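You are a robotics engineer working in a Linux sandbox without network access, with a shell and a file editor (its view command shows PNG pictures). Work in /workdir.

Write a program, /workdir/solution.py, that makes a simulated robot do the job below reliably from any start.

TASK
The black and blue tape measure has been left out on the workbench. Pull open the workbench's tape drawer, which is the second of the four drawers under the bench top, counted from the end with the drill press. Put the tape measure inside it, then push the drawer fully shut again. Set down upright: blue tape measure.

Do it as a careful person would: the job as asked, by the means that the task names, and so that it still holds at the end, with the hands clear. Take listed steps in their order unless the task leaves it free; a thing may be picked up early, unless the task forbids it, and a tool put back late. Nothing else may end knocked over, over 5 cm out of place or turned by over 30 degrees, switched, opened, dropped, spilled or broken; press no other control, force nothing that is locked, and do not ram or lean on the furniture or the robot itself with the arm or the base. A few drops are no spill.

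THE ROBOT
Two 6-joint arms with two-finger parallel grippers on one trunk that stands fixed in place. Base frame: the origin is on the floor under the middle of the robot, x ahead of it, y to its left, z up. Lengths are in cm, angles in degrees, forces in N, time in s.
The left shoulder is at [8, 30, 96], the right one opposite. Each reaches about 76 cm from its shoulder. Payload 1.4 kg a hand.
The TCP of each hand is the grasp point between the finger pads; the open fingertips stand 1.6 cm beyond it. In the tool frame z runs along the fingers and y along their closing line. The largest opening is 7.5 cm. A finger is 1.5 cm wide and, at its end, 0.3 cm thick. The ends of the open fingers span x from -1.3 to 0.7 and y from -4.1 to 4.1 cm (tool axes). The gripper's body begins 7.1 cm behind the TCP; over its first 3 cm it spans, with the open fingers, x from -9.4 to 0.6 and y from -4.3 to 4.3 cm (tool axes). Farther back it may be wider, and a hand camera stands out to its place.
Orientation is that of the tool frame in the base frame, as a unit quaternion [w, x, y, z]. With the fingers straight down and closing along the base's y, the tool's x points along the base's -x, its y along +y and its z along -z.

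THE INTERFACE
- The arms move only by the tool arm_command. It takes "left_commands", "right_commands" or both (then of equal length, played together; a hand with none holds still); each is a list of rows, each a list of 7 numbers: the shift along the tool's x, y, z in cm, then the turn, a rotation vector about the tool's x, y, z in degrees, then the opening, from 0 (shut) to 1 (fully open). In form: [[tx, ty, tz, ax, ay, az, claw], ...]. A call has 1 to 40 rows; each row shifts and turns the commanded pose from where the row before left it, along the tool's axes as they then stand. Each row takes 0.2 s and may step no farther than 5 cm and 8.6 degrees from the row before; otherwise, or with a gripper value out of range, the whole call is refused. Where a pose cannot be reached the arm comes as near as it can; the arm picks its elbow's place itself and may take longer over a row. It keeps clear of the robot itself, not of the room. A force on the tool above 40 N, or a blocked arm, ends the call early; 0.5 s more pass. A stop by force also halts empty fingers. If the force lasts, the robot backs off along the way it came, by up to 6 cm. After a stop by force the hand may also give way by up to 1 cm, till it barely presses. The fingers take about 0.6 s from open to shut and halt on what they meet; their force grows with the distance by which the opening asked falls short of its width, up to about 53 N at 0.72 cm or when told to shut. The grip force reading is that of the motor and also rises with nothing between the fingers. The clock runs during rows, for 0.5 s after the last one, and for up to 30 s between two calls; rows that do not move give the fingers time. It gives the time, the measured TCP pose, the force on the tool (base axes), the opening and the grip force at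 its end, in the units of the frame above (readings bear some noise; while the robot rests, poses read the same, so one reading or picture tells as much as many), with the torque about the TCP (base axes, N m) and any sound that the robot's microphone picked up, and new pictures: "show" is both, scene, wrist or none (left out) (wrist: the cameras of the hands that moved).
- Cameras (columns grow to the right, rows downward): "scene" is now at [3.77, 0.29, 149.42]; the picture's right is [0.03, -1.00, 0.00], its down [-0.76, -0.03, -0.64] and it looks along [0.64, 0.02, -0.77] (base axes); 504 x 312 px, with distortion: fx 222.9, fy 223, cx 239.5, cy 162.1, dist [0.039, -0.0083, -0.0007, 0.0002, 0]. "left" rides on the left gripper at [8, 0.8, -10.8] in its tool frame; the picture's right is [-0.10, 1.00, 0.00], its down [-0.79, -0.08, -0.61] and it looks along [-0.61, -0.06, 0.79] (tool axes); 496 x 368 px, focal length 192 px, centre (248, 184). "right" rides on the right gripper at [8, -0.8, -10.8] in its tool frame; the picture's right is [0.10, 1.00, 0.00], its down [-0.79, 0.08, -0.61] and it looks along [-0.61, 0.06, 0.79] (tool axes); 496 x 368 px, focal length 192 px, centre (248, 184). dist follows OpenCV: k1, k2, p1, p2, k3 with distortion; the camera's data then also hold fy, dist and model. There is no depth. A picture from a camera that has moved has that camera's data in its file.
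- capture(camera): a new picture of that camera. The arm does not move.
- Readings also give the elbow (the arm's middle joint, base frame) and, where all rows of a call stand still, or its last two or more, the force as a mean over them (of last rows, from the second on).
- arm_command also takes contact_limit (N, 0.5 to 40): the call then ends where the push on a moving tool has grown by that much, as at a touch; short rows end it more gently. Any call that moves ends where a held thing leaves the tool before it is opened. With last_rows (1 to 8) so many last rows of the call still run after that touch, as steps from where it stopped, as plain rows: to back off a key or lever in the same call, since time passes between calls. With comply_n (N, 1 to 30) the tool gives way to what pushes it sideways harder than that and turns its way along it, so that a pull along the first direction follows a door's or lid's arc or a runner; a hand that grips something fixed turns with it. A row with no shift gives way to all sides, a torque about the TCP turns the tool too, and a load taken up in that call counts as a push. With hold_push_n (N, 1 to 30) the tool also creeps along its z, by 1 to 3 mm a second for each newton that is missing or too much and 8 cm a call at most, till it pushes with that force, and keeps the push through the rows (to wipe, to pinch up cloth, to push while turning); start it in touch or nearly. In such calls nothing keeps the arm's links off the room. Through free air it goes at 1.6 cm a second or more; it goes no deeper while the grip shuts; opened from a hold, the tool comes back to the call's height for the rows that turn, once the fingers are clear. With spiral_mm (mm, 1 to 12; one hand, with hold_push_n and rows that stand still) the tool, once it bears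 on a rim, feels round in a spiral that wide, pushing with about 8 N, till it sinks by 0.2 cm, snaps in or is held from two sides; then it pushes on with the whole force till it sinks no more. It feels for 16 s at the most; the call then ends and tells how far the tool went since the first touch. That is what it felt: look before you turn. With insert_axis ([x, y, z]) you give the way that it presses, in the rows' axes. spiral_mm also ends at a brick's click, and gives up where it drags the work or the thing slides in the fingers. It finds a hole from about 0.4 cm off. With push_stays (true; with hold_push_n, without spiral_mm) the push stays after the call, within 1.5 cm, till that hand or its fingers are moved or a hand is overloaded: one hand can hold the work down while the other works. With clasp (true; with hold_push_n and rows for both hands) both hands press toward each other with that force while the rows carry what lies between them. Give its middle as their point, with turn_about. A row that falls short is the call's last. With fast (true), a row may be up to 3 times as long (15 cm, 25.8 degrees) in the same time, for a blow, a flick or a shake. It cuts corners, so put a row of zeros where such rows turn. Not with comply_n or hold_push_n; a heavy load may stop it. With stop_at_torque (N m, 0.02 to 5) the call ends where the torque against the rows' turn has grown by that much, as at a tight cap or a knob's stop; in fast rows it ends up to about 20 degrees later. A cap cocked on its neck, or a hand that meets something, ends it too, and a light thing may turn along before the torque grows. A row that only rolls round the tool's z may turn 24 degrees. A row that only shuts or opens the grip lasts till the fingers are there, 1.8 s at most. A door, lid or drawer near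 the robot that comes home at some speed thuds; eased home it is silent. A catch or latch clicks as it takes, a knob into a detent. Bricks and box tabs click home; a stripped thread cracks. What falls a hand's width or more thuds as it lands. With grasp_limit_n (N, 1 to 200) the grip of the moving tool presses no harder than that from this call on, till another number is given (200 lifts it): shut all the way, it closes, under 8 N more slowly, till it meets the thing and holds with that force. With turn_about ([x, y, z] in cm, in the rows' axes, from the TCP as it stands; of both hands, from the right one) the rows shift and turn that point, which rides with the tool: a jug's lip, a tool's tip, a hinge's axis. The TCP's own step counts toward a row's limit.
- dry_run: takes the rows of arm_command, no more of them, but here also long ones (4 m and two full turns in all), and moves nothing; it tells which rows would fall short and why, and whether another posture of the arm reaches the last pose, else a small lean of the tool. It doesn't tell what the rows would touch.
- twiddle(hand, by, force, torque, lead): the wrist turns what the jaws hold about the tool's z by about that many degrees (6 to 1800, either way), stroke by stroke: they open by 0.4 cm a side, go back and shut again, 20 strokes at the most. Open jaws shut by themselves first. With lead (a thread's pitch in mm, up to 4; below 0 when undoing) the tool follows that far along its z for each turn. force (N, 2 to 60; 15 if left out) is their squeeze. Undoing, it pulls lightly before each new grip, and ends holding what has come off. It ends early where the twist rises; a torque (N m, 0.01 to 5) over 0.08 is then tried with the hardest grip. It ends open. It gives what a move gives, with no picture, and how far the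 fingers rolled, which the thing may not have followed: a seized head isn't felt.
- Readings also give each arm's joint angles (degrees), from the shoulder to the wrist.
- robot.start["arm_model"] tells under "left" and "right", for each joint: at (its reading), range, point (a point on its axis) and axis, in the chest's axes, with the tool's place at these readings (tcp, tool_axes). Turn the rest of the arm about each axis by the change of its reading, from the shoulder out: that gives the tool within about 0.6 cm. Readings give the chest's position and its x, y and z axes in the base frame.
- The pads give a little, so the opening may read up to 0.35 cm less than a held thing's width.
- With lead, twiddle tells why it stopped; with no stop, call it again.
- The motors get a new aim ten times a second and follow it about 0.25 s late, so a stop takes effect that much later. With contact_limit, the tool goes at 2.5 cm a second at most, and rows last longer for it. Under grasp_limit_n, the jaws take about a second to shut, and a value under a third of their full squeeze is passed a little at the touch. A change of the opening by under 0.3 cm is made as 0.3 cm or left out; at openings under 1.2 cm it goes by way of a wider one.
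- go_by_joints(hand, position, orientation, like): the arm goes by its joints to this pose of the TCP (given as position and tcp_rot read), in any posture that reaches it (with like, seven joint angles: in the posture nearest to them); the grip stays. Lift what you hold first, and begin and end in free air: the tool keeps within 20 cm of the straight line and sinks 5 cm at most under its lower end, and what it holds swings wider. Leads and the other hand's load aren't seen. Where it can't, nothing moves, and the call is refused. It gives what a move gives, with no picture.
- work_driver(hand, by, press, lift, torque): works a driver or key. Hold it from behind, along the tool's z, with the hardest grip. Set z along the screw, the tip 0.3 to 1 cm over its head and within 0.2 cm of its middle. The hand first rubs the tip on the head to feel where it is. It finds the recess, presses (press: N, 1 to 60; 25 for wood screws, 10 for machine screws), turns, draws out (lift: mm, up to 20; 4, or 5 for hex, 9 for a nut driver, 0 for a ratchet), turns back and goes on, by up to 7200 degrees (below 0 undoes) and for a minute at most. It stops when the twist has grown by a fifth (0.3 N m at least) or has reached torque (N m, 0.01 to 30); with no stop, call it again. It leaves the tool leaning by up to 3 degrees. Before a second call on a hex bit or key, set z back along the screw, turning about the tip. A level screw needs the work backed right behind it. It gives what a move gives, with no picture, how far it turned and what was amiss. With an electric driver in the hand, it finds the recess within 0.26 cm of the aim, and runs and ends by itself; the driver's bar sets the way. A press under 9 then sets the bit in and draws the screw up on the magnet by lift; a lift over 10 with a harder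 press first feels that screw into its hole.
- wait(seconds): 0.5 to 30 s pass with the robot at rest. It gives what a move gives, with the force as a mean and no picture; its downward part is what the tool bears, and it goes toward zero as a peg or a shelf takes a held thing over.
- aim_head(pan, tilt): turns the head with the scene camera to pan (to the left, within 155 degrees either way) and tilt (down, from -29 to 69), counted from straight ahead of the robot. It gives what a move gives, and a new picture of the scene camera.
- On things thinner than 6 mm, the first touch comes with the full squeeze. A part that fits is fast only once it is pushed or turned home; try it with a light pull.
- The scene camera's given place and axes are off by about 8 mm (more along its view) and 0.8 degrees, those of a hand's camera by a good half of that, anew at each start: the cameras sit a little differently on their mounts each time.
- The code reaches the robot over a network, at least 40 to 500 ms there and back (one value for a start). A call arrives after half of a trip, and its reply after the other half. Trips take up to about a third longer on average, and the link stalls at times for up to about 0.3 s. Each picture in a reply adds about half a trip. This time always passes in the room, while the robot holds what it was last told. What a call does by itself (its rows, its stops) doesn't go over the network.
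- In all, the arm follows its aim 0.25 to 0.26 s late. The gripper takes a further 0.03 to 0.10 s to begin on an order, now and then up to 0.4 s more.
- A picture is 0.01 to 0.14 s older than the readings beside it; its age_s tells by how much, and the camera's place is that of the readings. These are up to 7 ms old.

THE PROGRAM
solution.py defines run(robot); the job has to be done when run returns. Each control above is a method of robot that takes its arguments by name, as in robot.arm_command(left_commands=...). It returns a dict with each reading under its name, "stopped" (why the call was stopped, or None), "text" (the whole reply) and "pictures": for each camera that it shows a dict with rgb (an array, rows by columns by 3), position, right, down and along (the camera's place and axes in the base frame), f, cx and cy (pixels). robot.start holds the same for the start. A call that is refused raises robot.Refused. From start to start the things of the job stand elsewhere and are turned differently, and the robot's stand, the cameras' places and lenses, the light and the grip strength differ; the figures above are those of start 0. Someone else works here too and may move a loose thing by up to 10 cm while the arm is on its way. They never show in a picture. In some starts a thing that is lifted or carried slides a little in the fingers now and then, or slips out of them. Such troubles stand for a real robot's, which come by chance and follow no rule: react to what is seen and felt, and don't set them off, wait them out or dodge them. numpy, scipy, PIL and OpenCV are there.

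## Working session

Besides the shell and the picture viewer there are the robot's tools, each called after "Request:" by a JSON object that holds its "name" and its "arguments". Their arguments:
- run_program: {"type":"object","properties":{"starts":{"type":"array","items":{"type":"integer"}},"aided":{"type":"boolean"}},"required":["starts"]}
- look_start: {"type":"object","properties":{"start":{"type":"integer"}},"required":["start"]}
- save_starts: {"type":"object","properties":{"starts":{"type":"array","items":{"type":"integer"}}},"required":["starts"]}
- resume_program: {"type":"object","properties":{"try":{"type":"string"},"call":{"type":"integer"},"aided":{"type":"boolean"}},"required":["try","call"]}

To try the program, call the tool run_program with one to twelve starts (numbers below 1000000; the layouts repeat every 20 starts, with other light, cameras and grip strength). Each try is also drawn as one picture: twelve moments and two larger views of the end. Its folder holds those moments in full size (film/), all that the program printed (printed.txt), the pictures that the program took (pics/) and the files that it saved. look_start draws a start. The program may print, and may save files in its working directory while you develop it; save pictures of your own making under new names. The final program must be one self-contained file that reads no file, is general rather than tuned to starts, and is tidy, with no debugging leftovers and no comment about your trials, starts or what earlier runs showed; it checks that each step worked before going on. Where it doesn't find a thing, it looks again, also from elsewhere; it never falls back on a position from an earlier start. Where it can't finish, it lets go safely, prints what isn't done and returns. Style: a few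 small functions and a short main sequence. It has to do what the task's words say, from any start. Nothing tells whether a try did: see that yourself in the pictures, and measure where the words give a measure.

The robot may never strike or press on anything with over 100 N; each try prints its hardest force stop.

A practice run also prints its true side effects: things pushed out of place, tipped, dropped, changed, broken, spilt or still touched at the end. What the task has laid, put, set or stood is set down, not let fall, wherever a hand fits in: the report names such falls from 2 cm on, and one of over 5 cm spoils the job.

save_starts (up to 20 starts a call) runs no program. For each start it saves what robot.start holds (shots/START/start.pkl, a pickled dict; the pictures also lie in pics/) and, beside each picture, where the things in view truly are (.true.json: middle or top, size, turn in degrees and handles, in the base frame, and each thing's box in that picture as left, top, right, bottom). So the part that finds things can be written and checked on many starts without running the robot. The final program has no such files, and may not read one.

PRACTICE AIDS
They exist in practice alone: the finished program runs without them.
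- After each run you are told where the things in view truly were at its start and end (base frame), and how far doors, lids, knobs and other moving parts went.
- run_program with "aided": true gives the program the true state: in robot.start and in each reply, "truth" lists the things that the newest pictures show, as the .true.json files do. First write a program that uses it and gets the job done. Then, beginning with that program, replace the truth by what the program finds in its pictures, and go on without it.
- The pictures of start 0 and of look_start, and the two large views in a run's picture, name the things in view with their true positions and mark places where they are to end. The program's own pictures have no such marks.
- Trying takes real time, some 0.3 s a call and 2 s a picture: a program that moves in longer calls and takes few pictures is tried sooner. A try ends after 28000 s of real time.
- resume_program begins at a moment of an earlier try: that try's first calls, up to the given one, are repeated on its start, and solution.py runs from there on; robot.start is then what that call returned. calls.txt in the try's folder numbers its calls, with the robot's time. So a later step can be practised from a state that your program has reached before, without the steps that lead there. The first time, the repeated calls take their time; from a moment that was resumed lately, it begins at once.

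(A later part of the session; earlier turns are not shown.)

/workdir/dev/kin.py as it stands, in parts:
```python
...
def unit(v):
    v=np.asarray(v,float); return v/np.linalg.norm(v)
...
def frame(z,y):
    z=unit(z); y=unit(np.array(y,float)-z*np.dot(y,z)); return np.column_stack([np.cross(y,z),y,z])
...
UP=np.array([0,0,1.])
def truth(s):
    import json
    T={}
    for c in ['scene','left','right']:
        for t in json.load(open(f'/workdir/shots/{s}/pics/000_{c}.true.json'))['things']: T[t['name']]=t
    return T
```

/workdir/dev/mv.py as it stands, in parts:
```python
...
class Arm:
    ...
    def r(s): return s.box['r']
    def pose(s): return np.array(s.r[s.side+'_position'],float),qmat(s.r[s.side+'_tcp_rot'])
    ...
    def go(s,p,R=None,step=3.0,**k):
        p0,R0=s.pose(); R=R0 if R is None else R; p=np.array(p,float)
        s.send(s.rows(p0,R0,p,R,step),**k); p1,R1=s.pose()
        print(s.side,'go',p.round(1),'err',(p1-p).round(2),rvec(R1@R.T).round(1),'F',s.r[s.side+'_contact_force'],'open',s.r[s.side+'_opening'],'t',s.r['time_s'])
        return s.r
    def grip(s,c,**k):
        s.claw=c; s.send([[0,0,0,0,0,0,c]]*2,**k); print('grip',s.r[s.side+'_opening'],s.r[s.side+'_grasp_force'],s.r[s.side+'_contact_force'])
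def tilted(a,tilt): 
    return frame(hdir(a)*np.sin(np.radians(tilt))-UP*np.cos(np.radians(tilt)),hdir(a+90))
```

Request:
{"name": "run_program", "arguments": {"starts": [0], "aided": true}}

```text
start 0: the program ran to its end; ended at 25 s after 14 calls; force stops 0; side effects: none; picture: runs/003_start0/film.png
truly, at the start (base frame, cm): tape drawer middle [71.9, -23.5, 77.7], slid to 0.0 (shut 0.0, open 33.0); tape measure middle [51.4, -29.0, 93.3], turned -180.0 degrees; pine block middle [41.4, -37.1, 91.9], turned -135.0 degrees; pine block middle [46.3, -42.1, 91.9], turned -135.0 degrees; pine block middle [51.3, -47.0, 91.9], turned -135.0 degrees; rag drawer middle [38.3, -57.0, 77.7], slid to 0.0 (shut 0.0, open 33.0)
truly, at the end (base frame, cm): tape drawer middle [71.9, -23.5, 77.7], slid to 0.0 (shut 0.0, open 33.0); tape measure middle [51.4, -29.0, 93.3], turned -180.0 degrees; chuck guard middle [36.1, -61.5, 117.5], turned to 100.0 degrees (shut 0.0, open 100.0); pine block middle [41.4, -37.1, 91.9], turned -135.0 degrees; pine block middle [46.3, -42.1, 91.9], turned -135.0 degrees; pine block middle [51.3, -47.0, 91.9], turned -135.0 degrees; drill switch middle [34.8, -68.7, 128.4], turned to -0.0 degrees (shut 0.0, open 50.0); drill chuck middle [39.2, -73.2, 116.1], turned to 0.0 degrees (shut 0.0, open 360.0); drill quill middle [39.2, -73.2, 120.9], slid to -0.0 (shut 0.0, open 5.5); sanding block middle [86.7, 5.4, 91.5], turned 135.0 degrees; rag drawer middle [38.3, -57.0, 77.7], slid to 0.0 (shut 0.0, open 33.0); drill speed dial middle [48.1, -72.8, 129.0], turned to -0.0 degrees (shut 0.0, open 120.0)
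truly, parts that move: tape drawer slides from 0 (shut) to 330 (open) mm: 0 at the start, 0 to 0 on the way, 0 at the end; rag drawer slides from 0 (shut) to 330 (open) mm: 0 at the start, 0 to 0 on the way, 0 at the end; ultrasonic bath power button slides from 0 (shut) to 2 (open) mm: -0 at the start, -0 to -0 on the way, -0 at the end; ultrasonic bath timer knob turns from 0 (shut) to 270 (open) degrees: 0 at the start, 0 to 0 on the way, 0 at the end; chuck guard turns from 0 (shut) to 100 (open) degrees: 100 at the start, 100 to 100 on the way, 100 at the end; drill switch turns from 0 (shut) to 50 (open) degrees: -0 at the start, -0 to -0 on the way, -0 at the end; drill speed dial turns from 0 (shut) to 120 (open) degrees: -0 at the start, -0 to -0 on the way, -0 at the end; drill chuck turns from 0 (shut) to 360 (open) degrees: 0 at the start, 0 to 0 on the way, 0 at the end
, tilt: [-25.0, 52.0]
left go [44.8  3.6 89. ] err [0.25 0.21 0.57] [-0.6 -0.4  0.8] F [-1.7, 1.8, 1.4] open 7.5 t 16.1
left go [49.  -0.6 81. ] err [-0.22  0.09 -0.3 ] [ 0.6  0.4 -0.2] F [-2.8, 2.4, 2.6] open 7.5 t 18.1
left go [48.5 -0.1 88. ] err [-0.24 -0.33 -0.88] [ 0.5 -0.  -0.7] F [0.5, -1.5, -2.5] open 7.5 t 21.7
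left go [52.3 -3.9 83.5] err [0.03 0.32 0.92] [-0.6 -0.2 -0.1] F [-6.0, 3.8, 1.9] open 7.5 t 23.3
dict_keys(['stopped', 'text', 'taken', 'truth', 'pictures']) taken
{'stopped': None, 'text': 'left hand would fall short: row 1 (row 1: the arm is stretched; short by 22.8 cm and 0.0 degrees; no clear posture reaches the last pose from here)', 'left hand would fall short': 'row 1 (row 1: the arm is stretched; short by 22.8 cm and 0.0 degrees; no clear posture reaches the last pose from here)', 'truth': [{'name': 'tape drawer', 'centre': [71.9, -23.5, 77.7], 'handles': [[56.1, -7.7, 79.0]], 'moves': 'slides', 'axis': [-0.71, 0.71, 0.0], 'now': 0.0, 'shut_open': [0.0, 33.0]}, {'name': 'tape measure', 'centre': [51.4, -29.0, 93.3], 'size': [7.2, 3.2, 6.7], 'yaw': -180.0, 'tilt': 1, 'foot_top_z': [90.0, 96.7]}, {'name': 'chuck guard', 'centre': [36.1, -61.5, 117.5], 'handles': [[36.6, -57.9, 117.0]], 'moves': 'turns', 'axis': [0.0, 0.0, -1.0], 'pivot': [39.1, -66.0, 117.0], 'now': 100.0, 'shut_open': [0.0, 100.0]}, {'name': 'pine block', 'centre': [41.4, -37.1, 91.9], 'size': [10.0, 3.8, 3.8], 'yaw': -135.0, 'tilt': 0, 'foot_top_z': [90.0, 93.8]}, {'name': 'pine block', 'centre': [46.3, -42.1, 91.9], 'size': [10.0, 3.8, 3.8], 'yaw': -135.0, 'tilt': 0, 'foot_top_z': [90.0, 93.8]}, {'name': 'pine block', 'centre': [51.3, -47.0, 91.9], 'size': [10.0, 3.8, 3.8], 'yaw': -135.0, 'tilt': 0, 'foot_top_z': [90.0, 93.8]}, {'name': 'drill switch', 'centre': [34.8, -68.7, 128.4], 'handles': [[34.4, -68.4, 128.1]], 'moves': 'turns', 'axis': [0.71, 0.71, 0.0], 'pivot': [35.7, -69.7, 129.0], 'now': -0.0, 'shut_open': [0.0, 50.0]}, {'name': 'sanding block', 'centre': [86.7, 5.4, 91.5], 'size': [11.0, 6.2, 3.0], 'yaw': 135.0, 'tilt': 0, 'foot_top_z': [90.0, 93.0]}, {'name': 'rag drawer', 'centre':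 [38.3, -57.0, 77.7], 'handles': [[22.5, -41.3, 79.0]], 'moves': 'slides', 'axis': [-0.71, 0.71, 0.0], 'now': 0.0, 'shut_open': [0.0, 33.0]}, {'name': 'drill speed dial', 'centre': [48.1, -72.8, 129.0], 'handles': [[48.4, -72.5, 129.0]], 'moves': 'turns', 'axis': [-0.71, -0.71, 0.0], 'pivot': [47.4, -73.5, 129.0], 'now': -0.0, 'shut_open': [0.0, 120.0]}], 'pictures': {}}
```

```bash
cd /workdir/runs/003_start0; cat printed.txt | cut -c1-220; cat calls.txt | cut -c1-150; ls pics film
```

```text
right go [ 30.  -24.4 104.5] err [-0.02 -0.07 -1.15] [ 0.  -0.2 -0.1] F [-1.5, -0.3, -1.2] open 7.5 t 2.0
[29.93, -24.52, 103.31]
[29.93, -24.52, 103.32]
time_s: 4.1
left_position: [39.61, 29.87, 88.69]
left_tcp_rot: [-0.002, 0.006, 1.0, 0.003]
left_contact_force: [-0.1, -0.6, -1.0]
left_mean force: [0.16, 0.03, -0.08]
left_ft_torque: [-0.02, 0.01, 0.03]
left_opening: 7.5
left_grasp_force: 0.2
left_joint angles: [0.4, 26.6, 0.0, 93.0, 60.6, 90.3, -0.3]
left_elbow: [19.8, 29.93, 119.59]
right_position: [29.93, -24.52, 103.32]
right_tcp_rot: [0.004, 0.001, 1.0, 0.003]
right_contact_force: [-2.2, -1.0, -1.7]
right_mean force: [-1.57, -0.63, -1.76]
right_ft_torque: [0.04, 0.02, -0.02]
right_opening: 7.5
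right_grasp_force: 0.1
right_joint angles: [10.8, 4.3, 0.0, 87.9, 87.4, 89.8, 10.9]
right_elbow: [9.89, -29.18, 122.29]
right joints allow a turn about the tool's z of: [110.0, -130.0]
chest position: [0.01, 0.0, 96.0]
chest axes: [[1.0, 0.0, 0.0], [0.0, 1.0, 0.0], [0.0, 0.0, 1.0]]
head pan, tilt: [2.0, 49.9]
right go [ 32. -30. 112.] err [-0.11  0.21 -0.22] [-0.1  1.3 -0.3] F [0.0, -0.1, -2.4] open 7.5 t 6.0
right go [ 43.4 -29.  102.3] err [0.26 0.02 1.09] [-0.  -1.6  0.5] F [0.0, -0.7, 2.8] open 7.5 t 8.0
right go [ 30. -40. 112.] err [ 0.11  0.02 -0.63] [ 0.  -0.1 -0.1] F [-3.0, 4.0, -6.0] open 7.5 t 10.5
right go [ 20. -50. 112.] err [ 9.12  8.69 -0.67] [-0.1 -0.1 30.6] F [3.5, -0.1, 2.6] open 7.5 t 11.6
time_s: 13.3
left_position: [39.61, 29.87, 88.7]
left_tcp_rot: [-0.002, 0.006, 1.0, 0.003]
left_contact_force: [-0.1, 0.2, -2.0]
left_ft_torque: [-0.02, 0.01, 0.01]
left_opening: 7.5
left_grasp_force: 0.1
left_joint angles: [0.4, 26.6, 0.0, 93.0, 60.6, 90.3, -0.3]
left_elbow: [19.8, 29.93, 119.59]
right_position: [29.1, -41.35, 111.33]
right_tcp_rot: [0.171, 0.208, 0.962, -0.037]
right_contact_force: [3.0, -0.3, 1.2]
right_ft_torque: [0.02, -0.03, 0.02]
right_opening: 7.5
right_grasp_force: 0.1
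right_joint angles: [-26.3, -4.2, 0.0, 76.7, 87.4, 89.3, -1.7]
right_elbow: [6.09, -29.99, 122.31]
chest position: [0.01, 0.0, 96.0]
chest axes: [[1.0, 0.0, 0.0], [0.0, 1.0, 0.0], [0.0, 0.0, 1.0]]
head pan, tilt: [-25.0, 52.0]
left go [44.8  3.6 89. ] err [0.25 0.21 0.57] [-0.6 -0.4  0.8] F [-1.7, 1.8, 1.4] open 7.5 t 16.1
left go [49.  -0.6 81. ] err [-0.22  0.09 -0.3 ] [ 0.6  0.4 -0.2] F [-2.8, 2.4, 2.6] open 7.5 t 18.1
left go [48.5 -0.1 88. ] err [-0.24 -0.33 -0.88] [ 0.5 -0.  -0.7] F [0.5, -1.5, -2.5] open 7.5 t 21.7
left go [52.3 -3.9 83.5] err [0.03 0.32 0.92] [-0.6 -0.2 -0.1] F [-6.0, 3.8, 1.9] open 7.5 t 23.3
dict_keys(['stopped', 'text', 'taken', 'truth', 'pictures']) taken
{'stopped': None, 'text': 'left hand would fall short: row 1 (row 1: the arm is stretched; short by 22.8 cm and 0.0 degrees; no clear posture reaches the last pose from here)', 'left hand would fall short': 'row 1 (row 1
1 2.0 s arm_command
2 3.0 s arm_command
3 4.1 s arm_command
4 6.0 s arm_command
5 8.0 s arm_command
6 10.5 s arm_command
7 11.6 s arm_command
8 13.3 s aim_head
9 16.1 s arm_command
10 18.1 s arm_command
11 21.7 s arm_command
12 23.3 s arm_command
13 24.0 s capture
14 24.6 s dry_run
film:
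00_0s.png
01_6s.png
02_6s.png
03_12s.png
04_13s.png
05_13s.png
06_16s.png
07_16s.png
08_22s.png
09_23s.png
10_23s.png
11_25s.png

pics:
000_left.json
000_left.png
000_right.json
000_right.png
000_scene.json
000_scene.png
004_right.json
004_right.png
006_right.json
006_right.png
010_scene.json
010_scene.png
011_left.json
011_left.png
011_scene.json
011_scene.png
012_left.json
012_left.png
013_left.json
013_left.png
015_left.json
015_left.png
015_scene.json
015_scene.png
016_left.json
016_left.png
```

```bash
cd /workdir; cat > dev/mont.py <<'E'
import sys,cv2,numpy as np,os
out,cols,sc=sys.argv[1],int(sys.argv[2]),float(sys.argv[3]); ims=[]
for f in sys.argv[4:]:
    im=cv2.imread(f)
    if ('_left' in f or '_right' in f) and os.environ.get('FLIP','1')=='1': im=im[::-1,::-1].copy()
    im=cv2.resize(im,None,fx=sc,fy=sc,interpolation=cv2.INTER_CUBIC if sc>1 else cv2.INTER_AREA)
    lab='/'.join([p for p in f.split('/') if p not in('runs','pics','film','viz')])[-30:]
    cv2.putText(im,lab,(3,12),0,0.42,(0,255,0),1); ims.append(im)
H=max(i.shape[0] for i in ims);W=max(i.shape[1] for i in ims)
ims=[cv2.copyMakeBorder(i,0,H-i.shape[0],0,W-i.shape[1],0) for i in ims]
while len(ims)%cols: ims.append(ims[0]*0)
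cv2.imwrite(out,np.vstack([np.hstack(ims[i:i+cols]) for i in range(0,len(ims),cols)]))
E
P=runs/003_start0/pics; python3 dev/mont.py viz/a.png 2 1.5 $P/004_right.png $P/006_right.png $P/011_left.png $P/012_left.png $P/013_left.png $P/015_left.png;  python3 dev/mont.py viz/b.png 1 2.5 $P/010_scene.png $P/015_scene.png
```

```text
(no output)
```

View /workdir/viz/a.png

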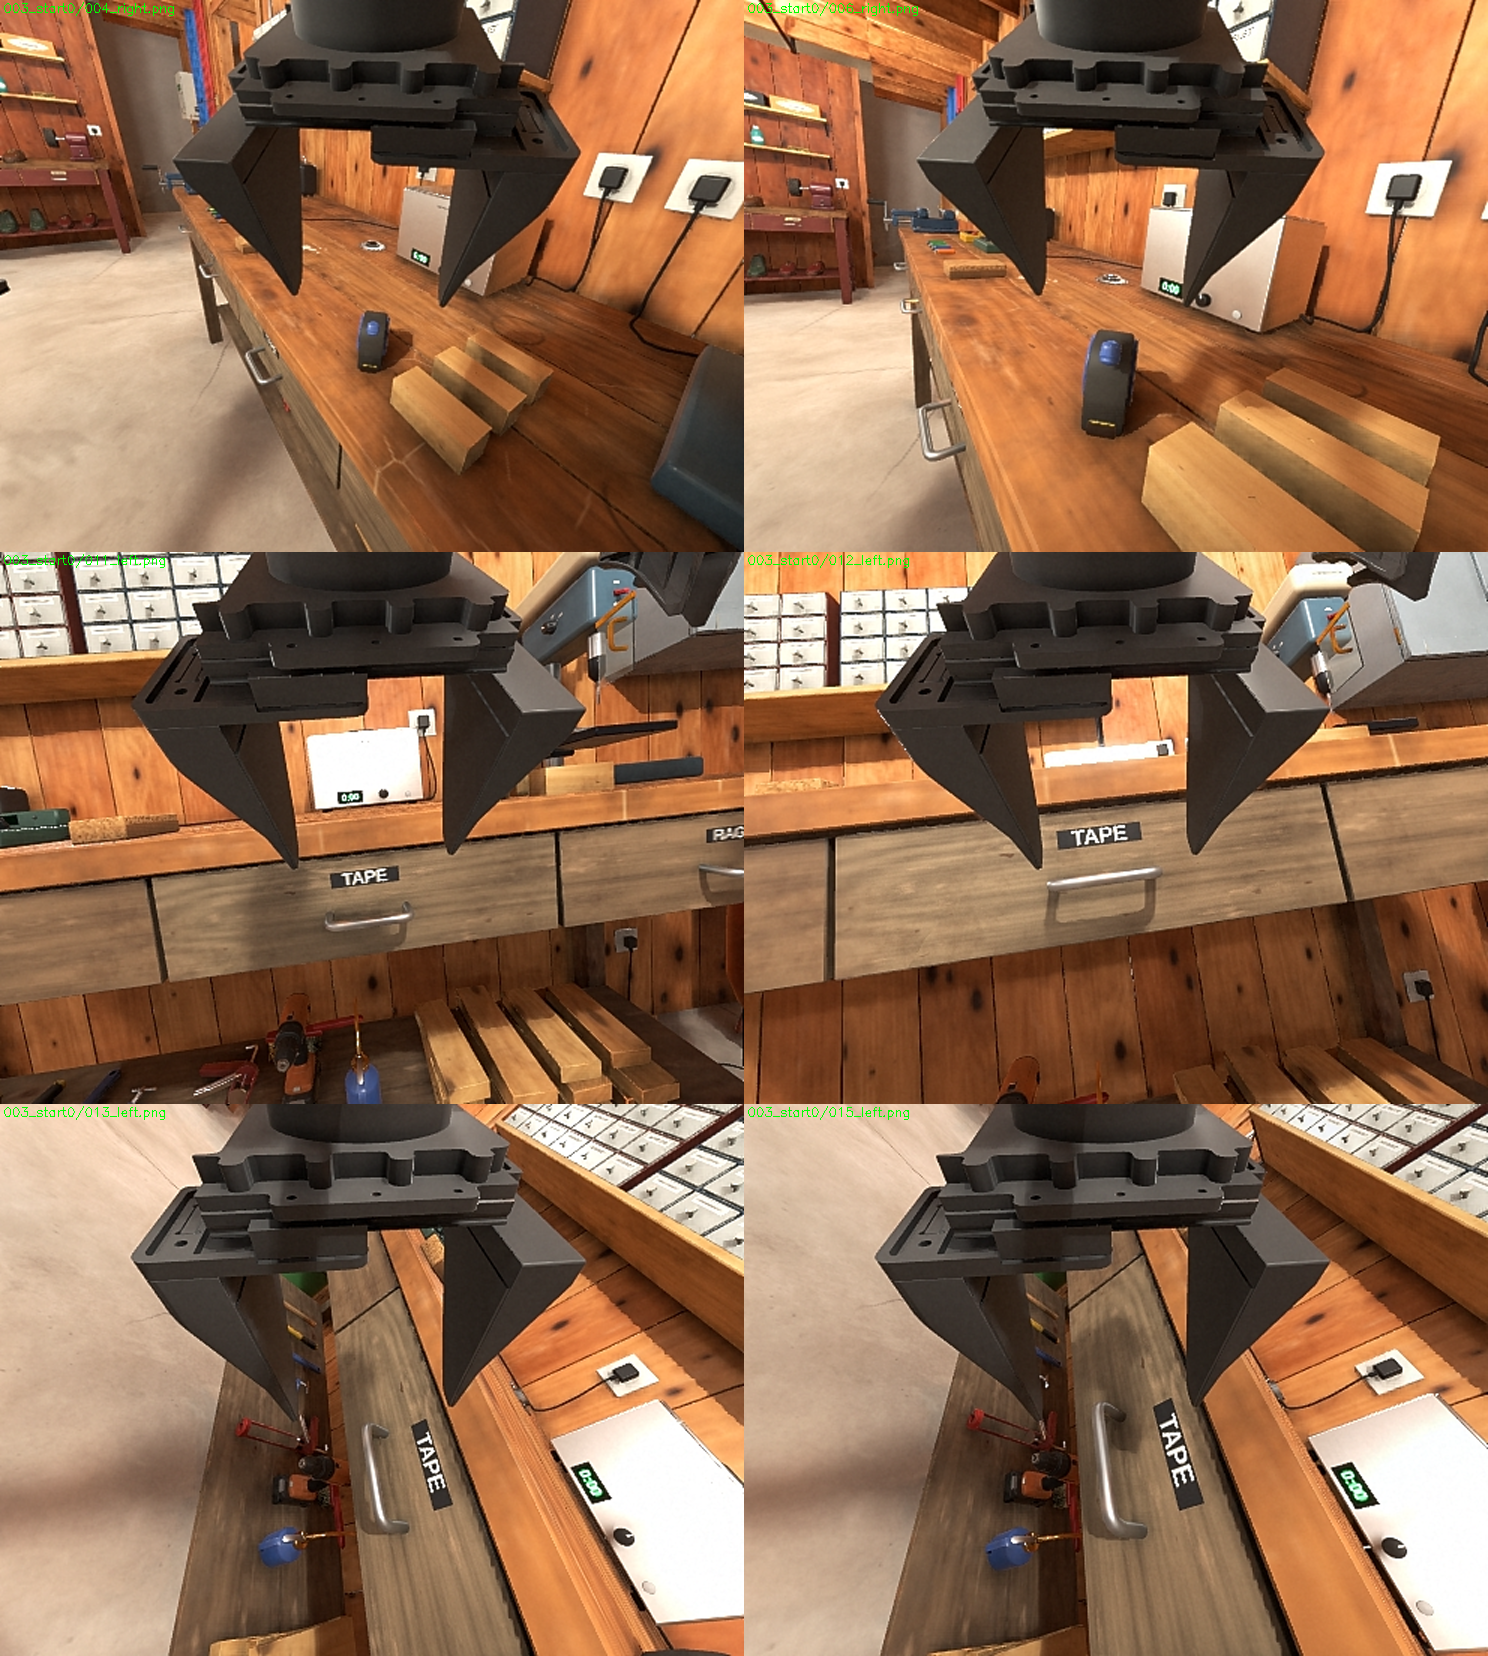

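View /workdir/viz/b.png

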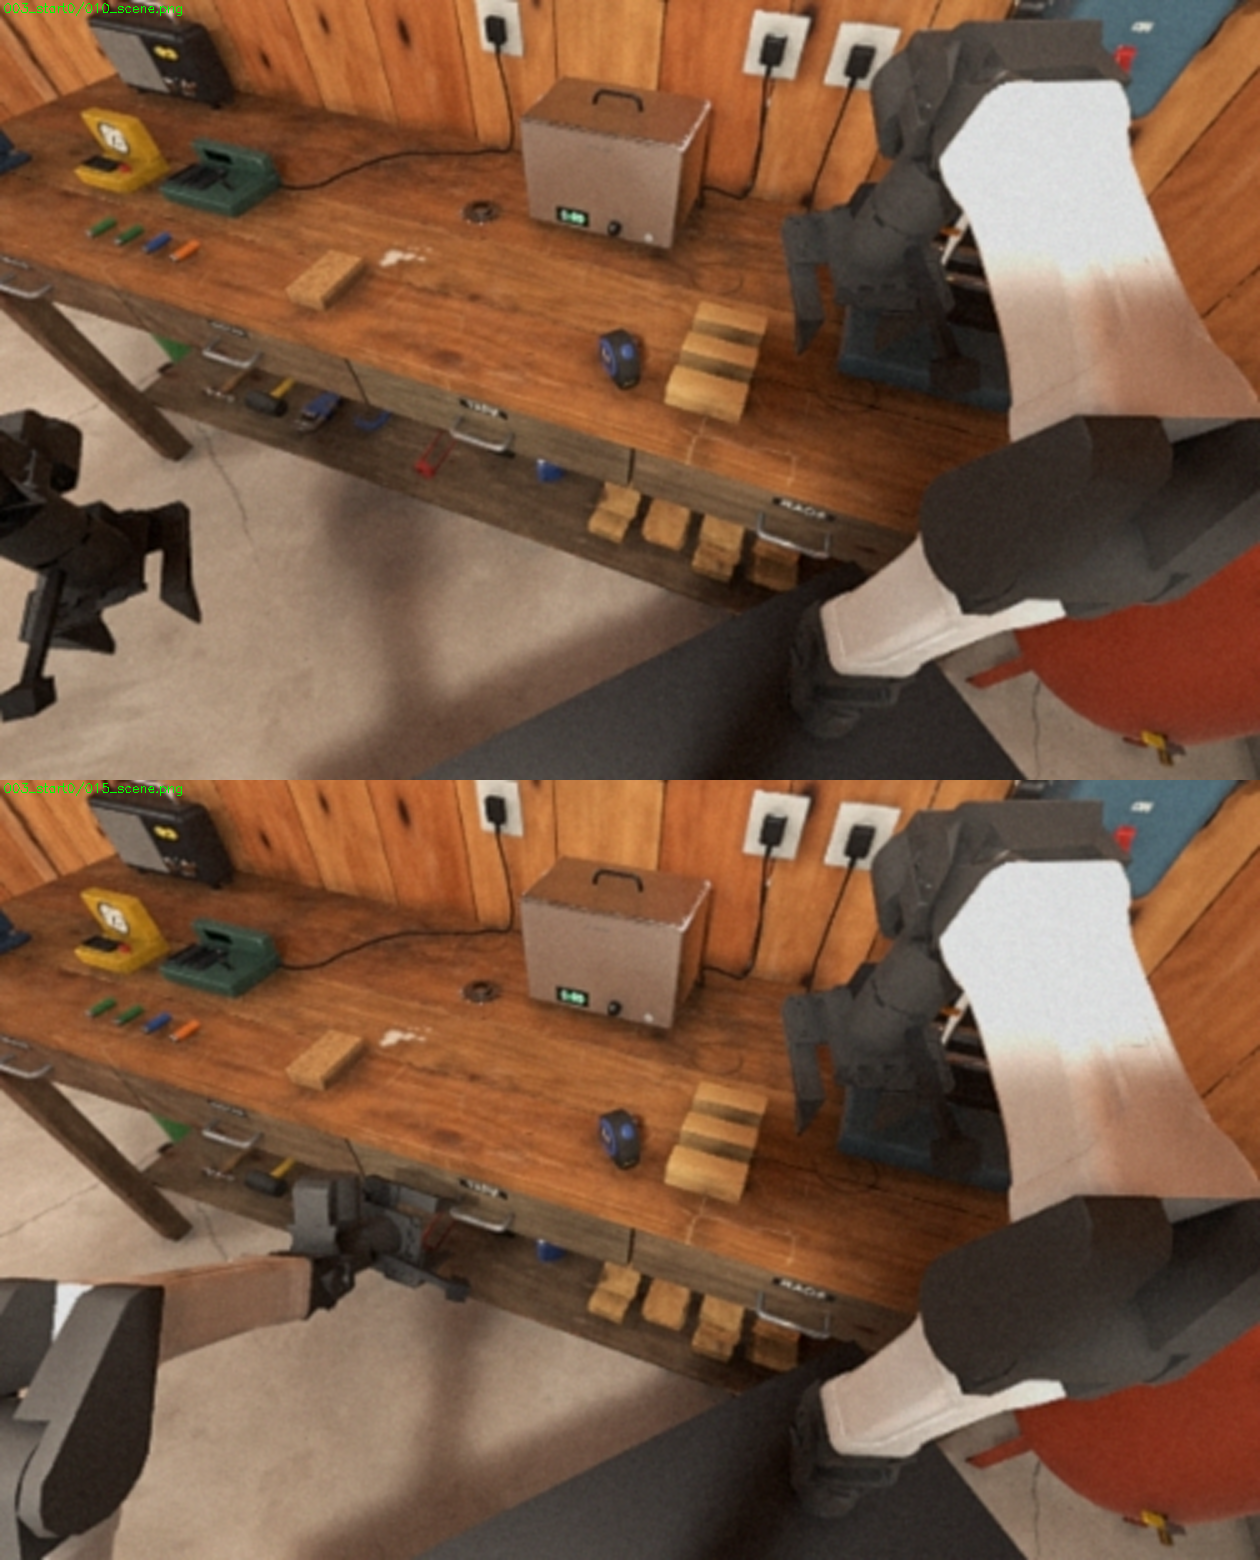

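```bash
cd /workdir; cat > solution.py <<'E'
import sys; sys.path.insert(0,'/workdir/dev')
from mv import *
def run(robot):
    box={'r':robot.start}; L=Arm(robot,'left',box); Rr=Arm(robot,'right',box)
    T={t['name']:t for t in robot.start['truth']}
    h=np.array(T['tape drawer']['handles'][0]); n=unit(T['tape drawer']['axis']); tp=np.array(T['tape measure']['centre'])
    p,R=Rr.pose()
    Rr.go(p+[0,0,12])
    Rr.go([30,-38,108],tilted(-20,20))
    box['r']=robot.aim_head(pan=-15,tilt=55)
    a=np.degrees(np.arctan2(-n[1],-n[0]))
    z=-n*np.cos(np.radians(35))-UP*np.sin(np.radians(35))
    x=np.cross(UP,n); R=frame(z,np.cross(z,x))
    L.claw=0.6
    L.go(h-z*10,R,show='wrist')
    L.go(h-z*4,R,show='wrist')
    L.go(h-z*4,R)
    L.go(h-z*4,R)
    L.go(h,R,show='wrist',contact_limit=12)
    L.grip(0,show='wrist')
    p,R=L.pose()
    for i in range(1,5):
        L.go(p+n*6*i,R,step=1.0,show='both' if i==4 else 'none')
    print(L.r['text'])
    L.grip(0.6,show='wrist')
    p,R=L.pose()
    L.go(p-z*6,R,show='both')
    L.go([34,30,98],tilted(0,15),show='scene')
    Rr.go(h+n*8+UP*24,tilted(35,20),show='wrist')
    Rr.go(h+n*10+UP*14,tilted(45,10),show='both')
    print([t for t in Rr.r['truth']])
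E
```

```text
(no output)
```

Request:
{"name": "run_program", "arguments": {"starts": [0], "aided": true}}

```text
start 0: the program ran to its end; ended at 39 s after 18 calls; force stops 0; side effects: none; picture: runs/004_start0/film.png
truly, at the start (base frame, cm): tape drawer middle [71.9, -23.5, 77.7], slid to 0.0 (shut 0.0, open 33.0); tape measure middle [51.4, -29.0, 93.3], turned -180.0 degrees; pine block middle [41.4, -37.1, 91.9], turned -135.0 degrees; pine block middle [46.3, -42.1, 91.9], turned -135.0 degrees; pine block middle [51.3, -47.0, 91.9], turned -135.0 degrees; rag drawer middle [38.3, -57.0, 77.7], slid to 0.0 (shut 0.0, open 33.0)
truly, at the end (base frame, cm): tape drawer middle [54.9, -6.4, 77.7], slid to 24.07 (shut 0.0, open 33.0); tape measure middle [51.4, -29.0, 93.3], turned -180.0 degrees; tape drawer compartment top [57.1, -8.6, 75.4], turned -135.0 degrees; insulating tape middle [48.6, -3.0, 76.3], turned 45.0 degrees; duct tape middle [59.9, 5.5, 77.8], turned 45.0 degrees; pine block middle [41.4, -37.1, 91.9], turned -135.0 degrees; pine block middle [46.3, -42.1, 91.9], turned -135.0 degrees; sanding block middle [86.7, 5.4, 91.5], turned 135.0 degrees; pine block middle [51.3, -47.0, 91.9], turned -135.0 degrees
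truly, parts that move: tape drawer slides from 0 (shut) to 330 (open) mm: 0 at the start, 0 to 240.7 on the way, 240.7 at the end; rag drawer slides from 0 (shut) to 330 (open) mm: 0 at the start, 0 to 0 on the way, 0 at the end; drill quill slides from 0 (shut) to 55 (open) mm: -0 at the start, -0 to -0 on the way, -0 at the end; drill speed dial turns from 0 (shut) to 120 (open) degrees: -0 at the start, -0 to -0 on the way, -0 at the end; ultrasonic bath timer knob turns from 0 (shut) to 270 (open) degrees: 0 at the start, 0 to 0 on the way, 0 at the end
, -0.6] open 0.98 t 26.1
time_s: 26.1
left_position: [38.91, 9.77, 78.94]
left_tcp_rot: [0.16, -0.351, 0.821, -0.42]
left_contact_force: [5.2, -7.0, -0.6]
left_ft_torque: [-0.09, 0.32, 0.53]
left_opening: 0.98
left_grasp_force: 52.9
left_joint angles: [15.7, 33.1, 0.0, 147.6, -50.0, 66.2, 73.1]
left_elbow: [21.81, 25.6, 118.1]
right_position: [29.78, -37.95, 108.11]
right_tcp_rot: [0.171, 0.172, 0.97, -0.029]
right_contact_force: [2.1, -0.2, 0.9]
right_ft_torque: [0.01, 0.07, -0.04]
right_opening: 7.5
right_grasp_force: 0.0
right_joint angles: [-18.5, -8.9, 0.0, 89.0, 79.9, 90.4, 1.7]
right_elbow: [3.99, -29.31, 122.09]
left joints allow a turn about the tool's z of: [190.0, -40.0]
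chest position: [0.02, -0.01, 96.0]
chest axes: [[1.0, 0.0, -0.0001], [0.0, 1.0, 0.0001], [0.0001, -0.0001, 1.0]]
head pan, tilt: [-14.9, 55.0]
grip 4.48 0.0 [-0.2, -1.2, 1.7]
left go [35.5 13.2 82.4] err [-0.29  0.15  0.38] [ 0.3 -0.3 -0. ] F [2.5, -2.2, -3.7] open 4.48 t 29.9
left go [34. 30. 98.] err [-0.18 -0.07  0.11] [-0.2  0.3 -0.5] F [-5.6, 0.7, -3.8] open 4.48 t 33.2
right go [ 50.4  -2.  103. ] err [-2.97 -6.11  1.56] [ 1.  -2.3 -9.6] F [-7.5, -4.4, -4.6] open 7.5 t 36.9
right go [49.  -0.6 93. ] err [-1.39 -5.19  7.59] [  4.8  -7.3 -13.3] F [0.9, 0.3, 1.0] open 7.5 t 38.4
[{'name': 'tape drawer', 'centre': [54.9, -6.4, 77.7], 'handles': [[39.1, 9.3, 79.0]], 'moves': 'slides', 'axis': [-0.71, 0.71, 0.0], 'now': 24.07, 'shut_open': [0.0, 33.0]}, {'name': 'tape measure', 'centre': [51.4, -29.0, 93.3], 'size': [7.2, 3.2, 6.7], 'yaw': -180.0, 'tilt': 1, 'foot_top_z': [90.0, 96.7]}, {'name': 'tape drawer compartment', 'top': [57.1, -8.6, 75.4], 'size': [41.5, 38.0], 'yaw': -135.0}, {'name': 'insulating tape', 'centre': [48.6, -3.0, 76.3], 'size': [6.2, 6.2, 1.9], 'yaw': 45.0, 'tilt': 0, 'foot_top_z': [75.4, 77.3]}, {'name': 'duct tape', 'centre': [59.9, 5.5, 77.8], 'size': [11.5, 11.5, 4.8], 'yaw': 45.0, 'tilt': 0, 'foot_top_z': [75.4, 80.2]}, {'name': 'pine block', 'centre': [41.4, -37.1, 91.9], 'size': [10.0, 3.8, 3.8], 'yaw': -135.0, 'tilt': 0, 'foot_top_z': [90.0, 93.8]}, {'name': 'pine block', 'centre': [46.3, -42.1, 91.9], 'size': [10.0, 3.8, 3.8], 'yaw': -135.0, 'tilt': 0, 'foot_top_z': [90.0, 93.8]}, {'name': 'sanding block', 'centre': [86.7, 5.4, 91.5], 'size': [11.0, 6.2, 3.0], 'yaw': 135.0, 'tilt': 0, 'foot_top_z': [90.0, 93.0]}, {'name': 'pine block', 'centre': [51.3, -47.0, 91.9], 'size': [10.0, 3.8, 3.8], 'yaw': -135.0, 'tilt': 0, 'foot_top_z': [90.0,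 93.8]}]
```

```bash
cd /workdir; P=runs/004_start0/pics; head -16 runs/004_start0/printed.txt | cut -c1-160; ls $P | grep png | tr '\n' ' '; python3 dev/mont.py viz/a.png 3 1.0 $(ls $P/*.png | grep -v 000_)
```

```text
right go [ 30.  -24.4 100.5] err [ 0.   -0.03 -0.33] [-0.1  0.7  0. ] F [-2.9, -0.9, -2.4] open 7.5 t 1.6
right go [ 30. -38. 108.] err [-0.22  0.15 -0.11] [ 0.3  0.7 -0.4] F [0.1, 2.4, -4.1] open 7.5 t 3.6
left go [50.3 -1.9 84.7] err [0.13 0.26 0.37] [-0.1  0.2 -0. ] F [0.3, 1.3, 1.6] open 4.51 t 8.5
left go [53.8 -5.4 81.3] err [ 0.02 -0.02  0.27] [ 0.1 -0.6 -0.1] F [-6.7, 4.6, 3.1] open 4.51 t 10.2
left go [53.8 -5.4 81.3] err [-0.05 -0.01 -0.29] [-0.2  0.1  0.3] F [-0.3, 1.7, 0.8] open 4.51 t 11.5
left go [53.8 -5.4 81.3] err [ 0.03 -0.07 -0.19] [ 0.3  0.4 -0. ] F [2.5, -0.2, -0.2] open 4.51 t 12.8
left go [56.1 -7.7 79. ] err [0.03 0.06 0.5 ] [-0.1 -0.4 -0.3] F [-5.5, 3.4, 1.7] open 4.51 t 15.1
grip 0.98 53.3 [-2.4, 2.0, 2.7]
left go [51.7 -3.3 79.1] err [ 1.18 -0.76 -0.05] [-1.3 -2.   1.6] F [9.7, -6.0, -0.1] open 0.98 t 19.3
left go [47.5  1.  79.1] err [ 0.2   0.17 -0.12] [0.3 0.5 0.6] F [9.5, -7.5, -3.3] open 0.98 t 21.7
left go [43.3  5.2 79.1] err [-0.09  0.39 -0.14] [0.7 1.2 0.3] F [6.3, -8.0, -0.7] open 0.98 t 24.0
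left go [39.   9.5 79.1] err [-0.11  0.31 -0.18] [ 0.1  1.3 -0.2] F [5.2, -7.0, -0.6] open 0.98 t 26.1
time_s: 26.1
left_position: [38.91, 9.77, 78.94]
left_tcp_rot: [0.16, -0.351, 0.821, -0.42]
left_contact_force: [5.2, -7.0, -0.6]
000_left.png 000_right.png 000_scene.png 003_scene.png 004_left.png 005_left.png 009_left.png 010_left.png 016_left.png 016_scene.png 017_left.png 018_left.png 018_scene.png 019_scene.png 020_right.png 021_right.png 021_scene.png 
```

View /workdir/viz/a.png

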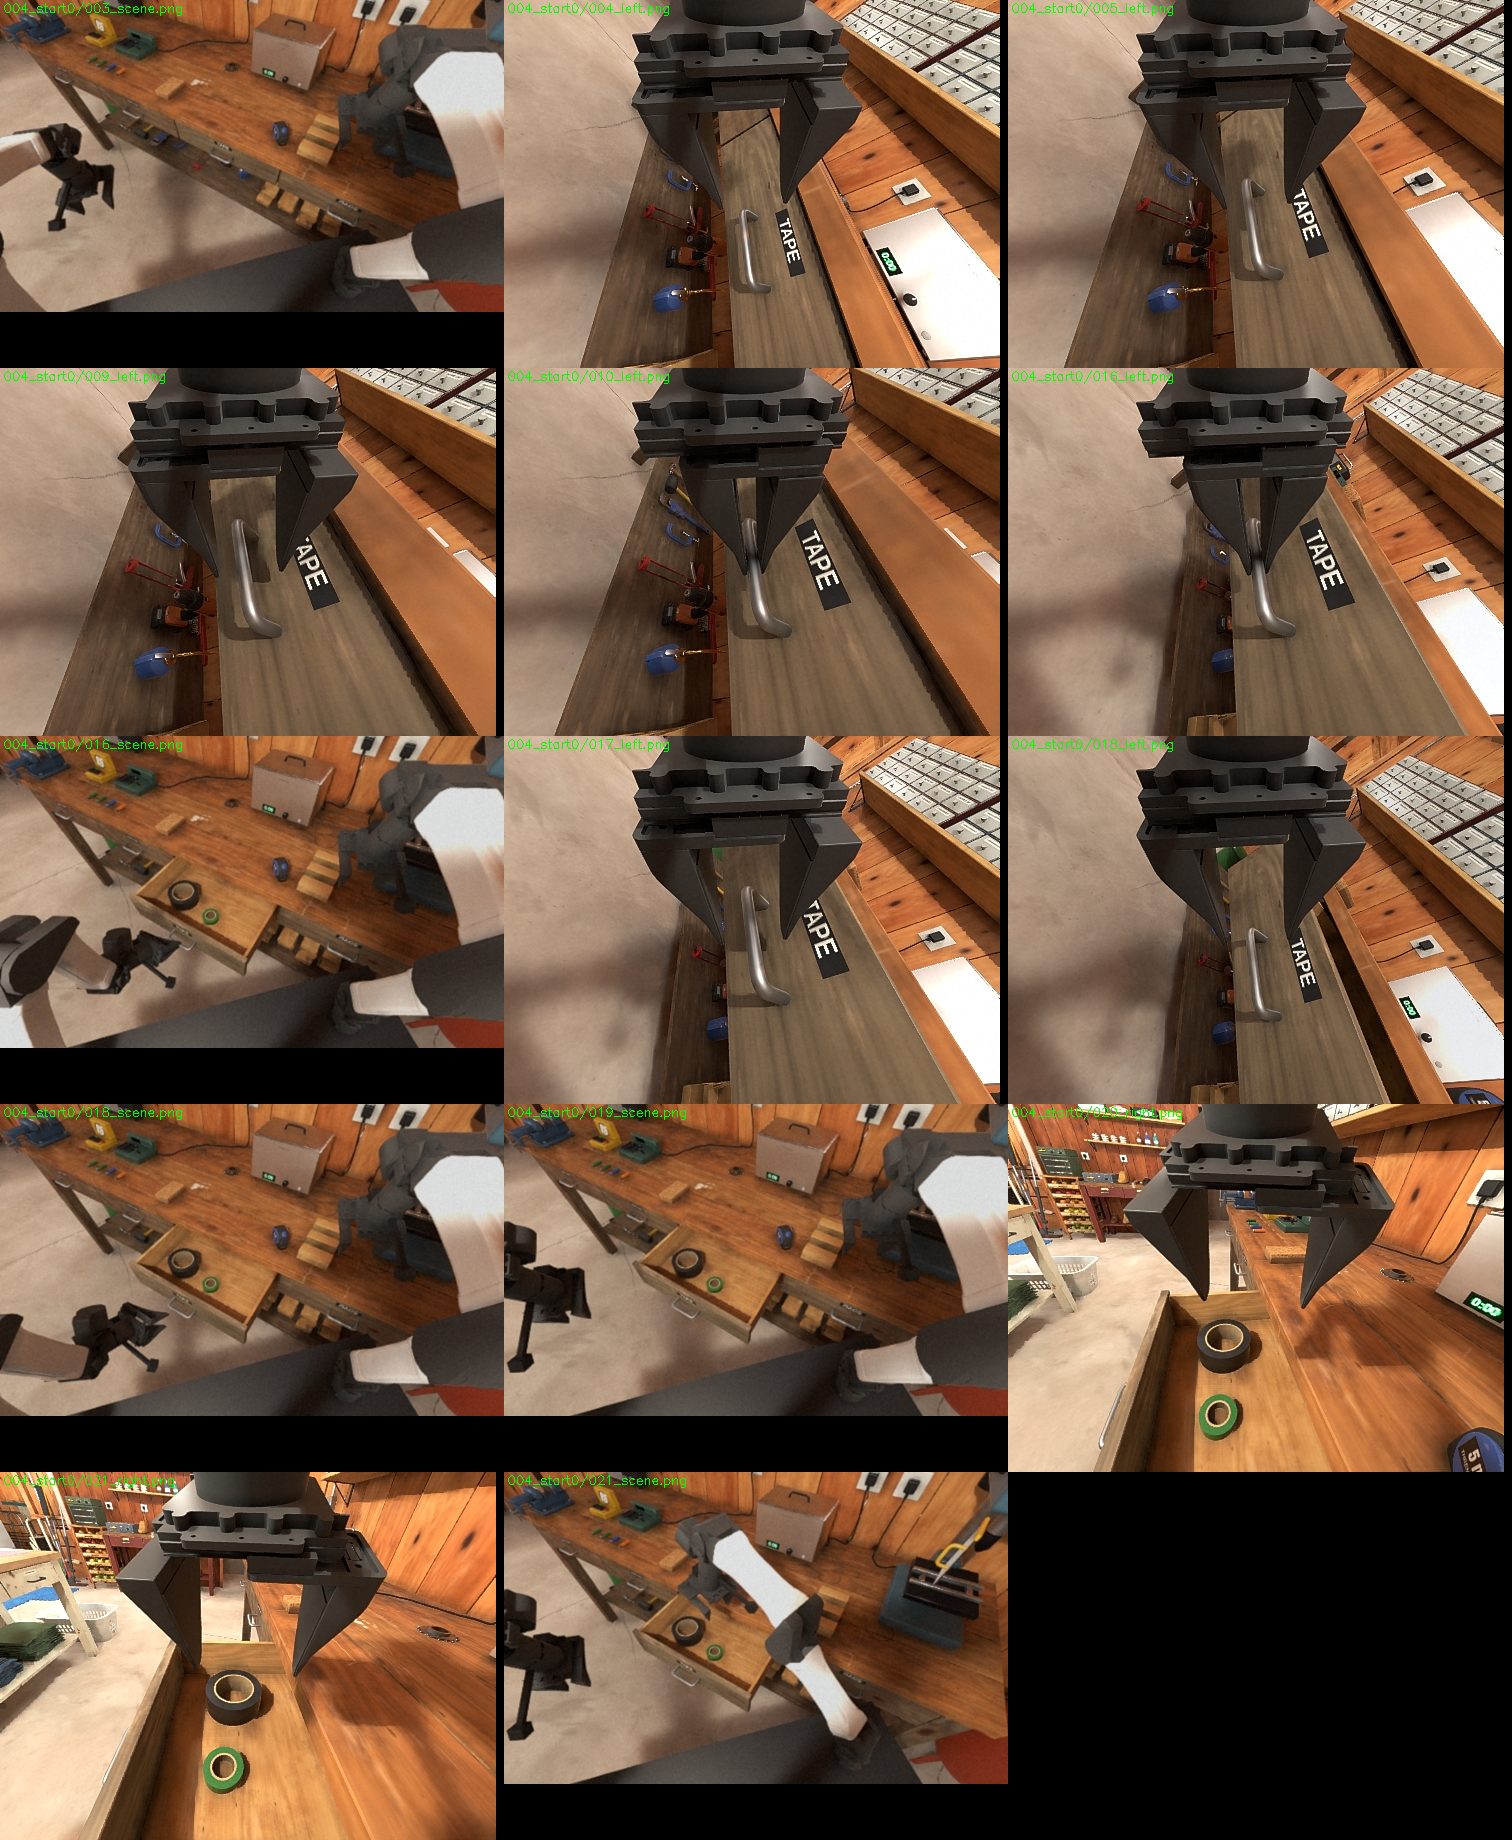

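View /workdir/runs/004_start0/film.png

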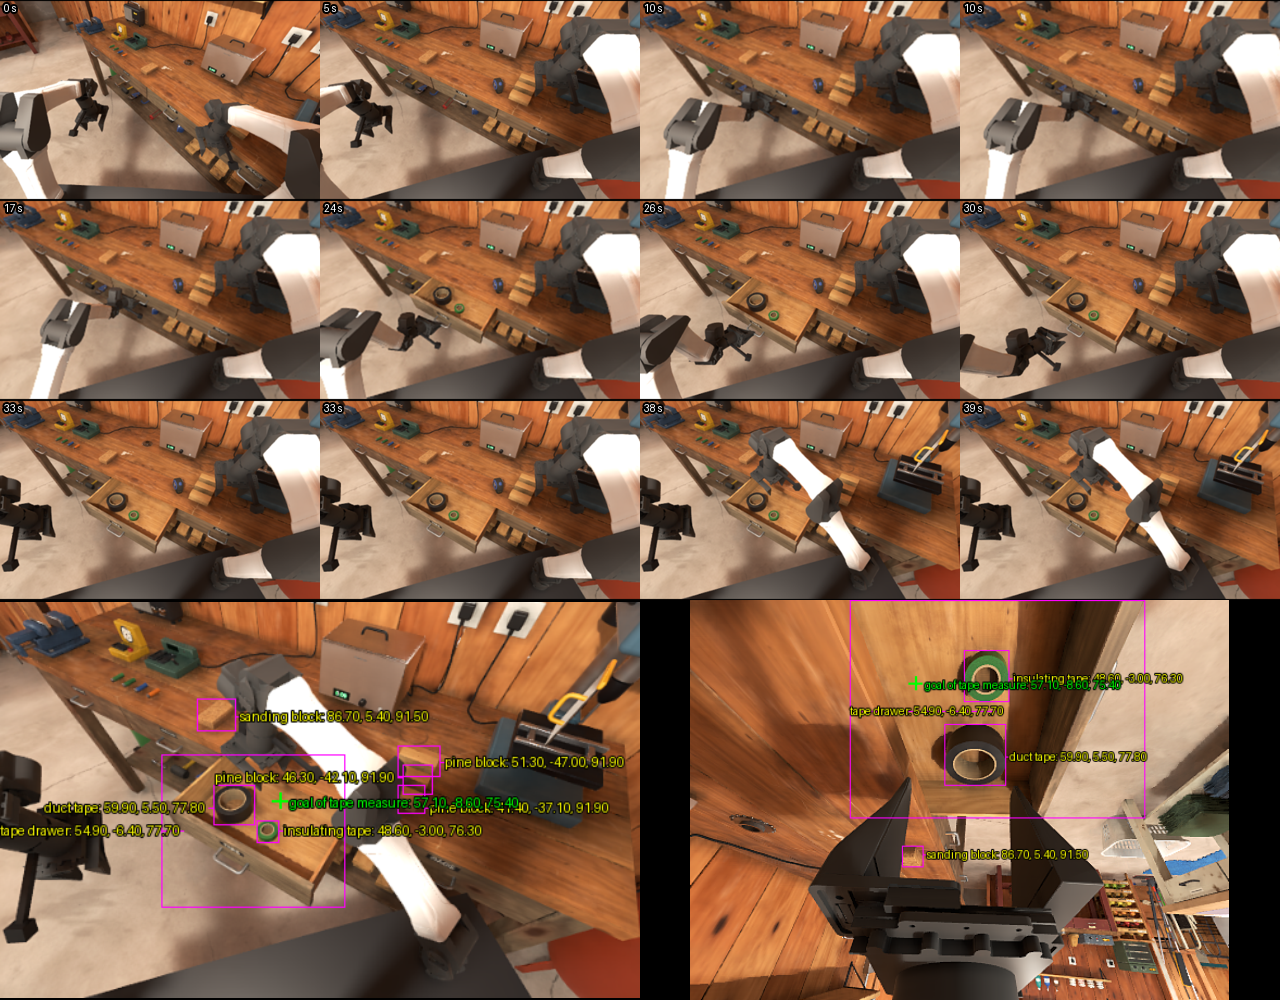

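```bash
cd /workdir; cat > dev/cam.py <<'E'
import numpy as np,cv2,json
from kin import *
class Cam:
    def __init__(s,d):
        s.rgb=np.asarray(d['rgb']); s.p=np.array(d['position'],float)
        s.R=Rot.from_matrix(np.array([d['right'],d['down'],d['along']],float).T).as_matrix()
        s.f=np.array([d['f'],d.get('fy',d['f'])]); s.c=np.array([d['cx'],d['cy']]); s.k=np.array(d.get('dist',np.zeros(5)),float)
    def proj(s,P):
        q=(np.asarray(P,float)-s.p)@s.R; z=np.maximum(q[...,2],1e-3); x,y=q[...,0]/z,q[...,1]/z
        k1,k2,p1,p2,k3=s.k; r=np.minimum(x*x+y*y,3.0); g=1+r*(k1+r*(k2+r*k3))
        return np.stack([x*g+2*p1*x*y+p2*(r+2*x*x),y*g+p1*(r+2*y*y)+2*p2*x*y],-1)*s.f+s.c
    def samp(s,P,img=None):
        uv=(s.proj(P)-0.5).astype(np.float32)
        return cv2.remap(s.rgb if img is None else img,uv[...,0],uv[...,1],cv2.INTER_CUBIC)
def load(f):
    d=json.load(open(f.replace('.png','.json'))); d['rgb']=cv2.imread(f)[:,:,::-1].copy(); return d
def bench(s):
    d=truth(s%20)['tape drawer']; h=np.array(d['handles'][0]); n=unit(d['axis']); h[2]=0
    return h,np.column_stack([np.cross(-n,UP),-n,UP])
E
cat > dev/t1.py <<'E'
import sys; sys.path.insert(0,'dev')
from cam import *
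o,B=bench(0); ims=[]
for f in ['003_start0/pics/011_left','003_start0/pics/012_left','003_start0/pics/015_left','003_start0/pics/010_scene']:
    c=Cam(load(f'runs/{f}.png'))
    u,z=np.meshgrid(np.arange(-35,60,1/15),np.arange(94,70,-1/15))
    im=c.samp(np.stack([u,u*0+3.5,z],-1)@B.T+o)[:,:,::-1].copy()
    for zz in range(72,94,2): cv2.putText(im,str(zz),(0,int((94-zz)*15)+4),0,0.4,(0,255,0)); cv2.line(im,(20,(94-zz)*15),(300,(94-zz)*15),(0,255,0))
    for uu in range(-30,60,5): cv2.putText(im,str(uu),((uu+35)*15,12),0,0.4,(0,255,0)); cv2.line(im,((uu+35)*15,0),((uu+35)*15,40),(0,255,0))
    ims.append(im)
cv2.imwrite('viz/a.png',np.vstack(ims))
E
python3 dev/t1.py
```

```text
(no output)
```

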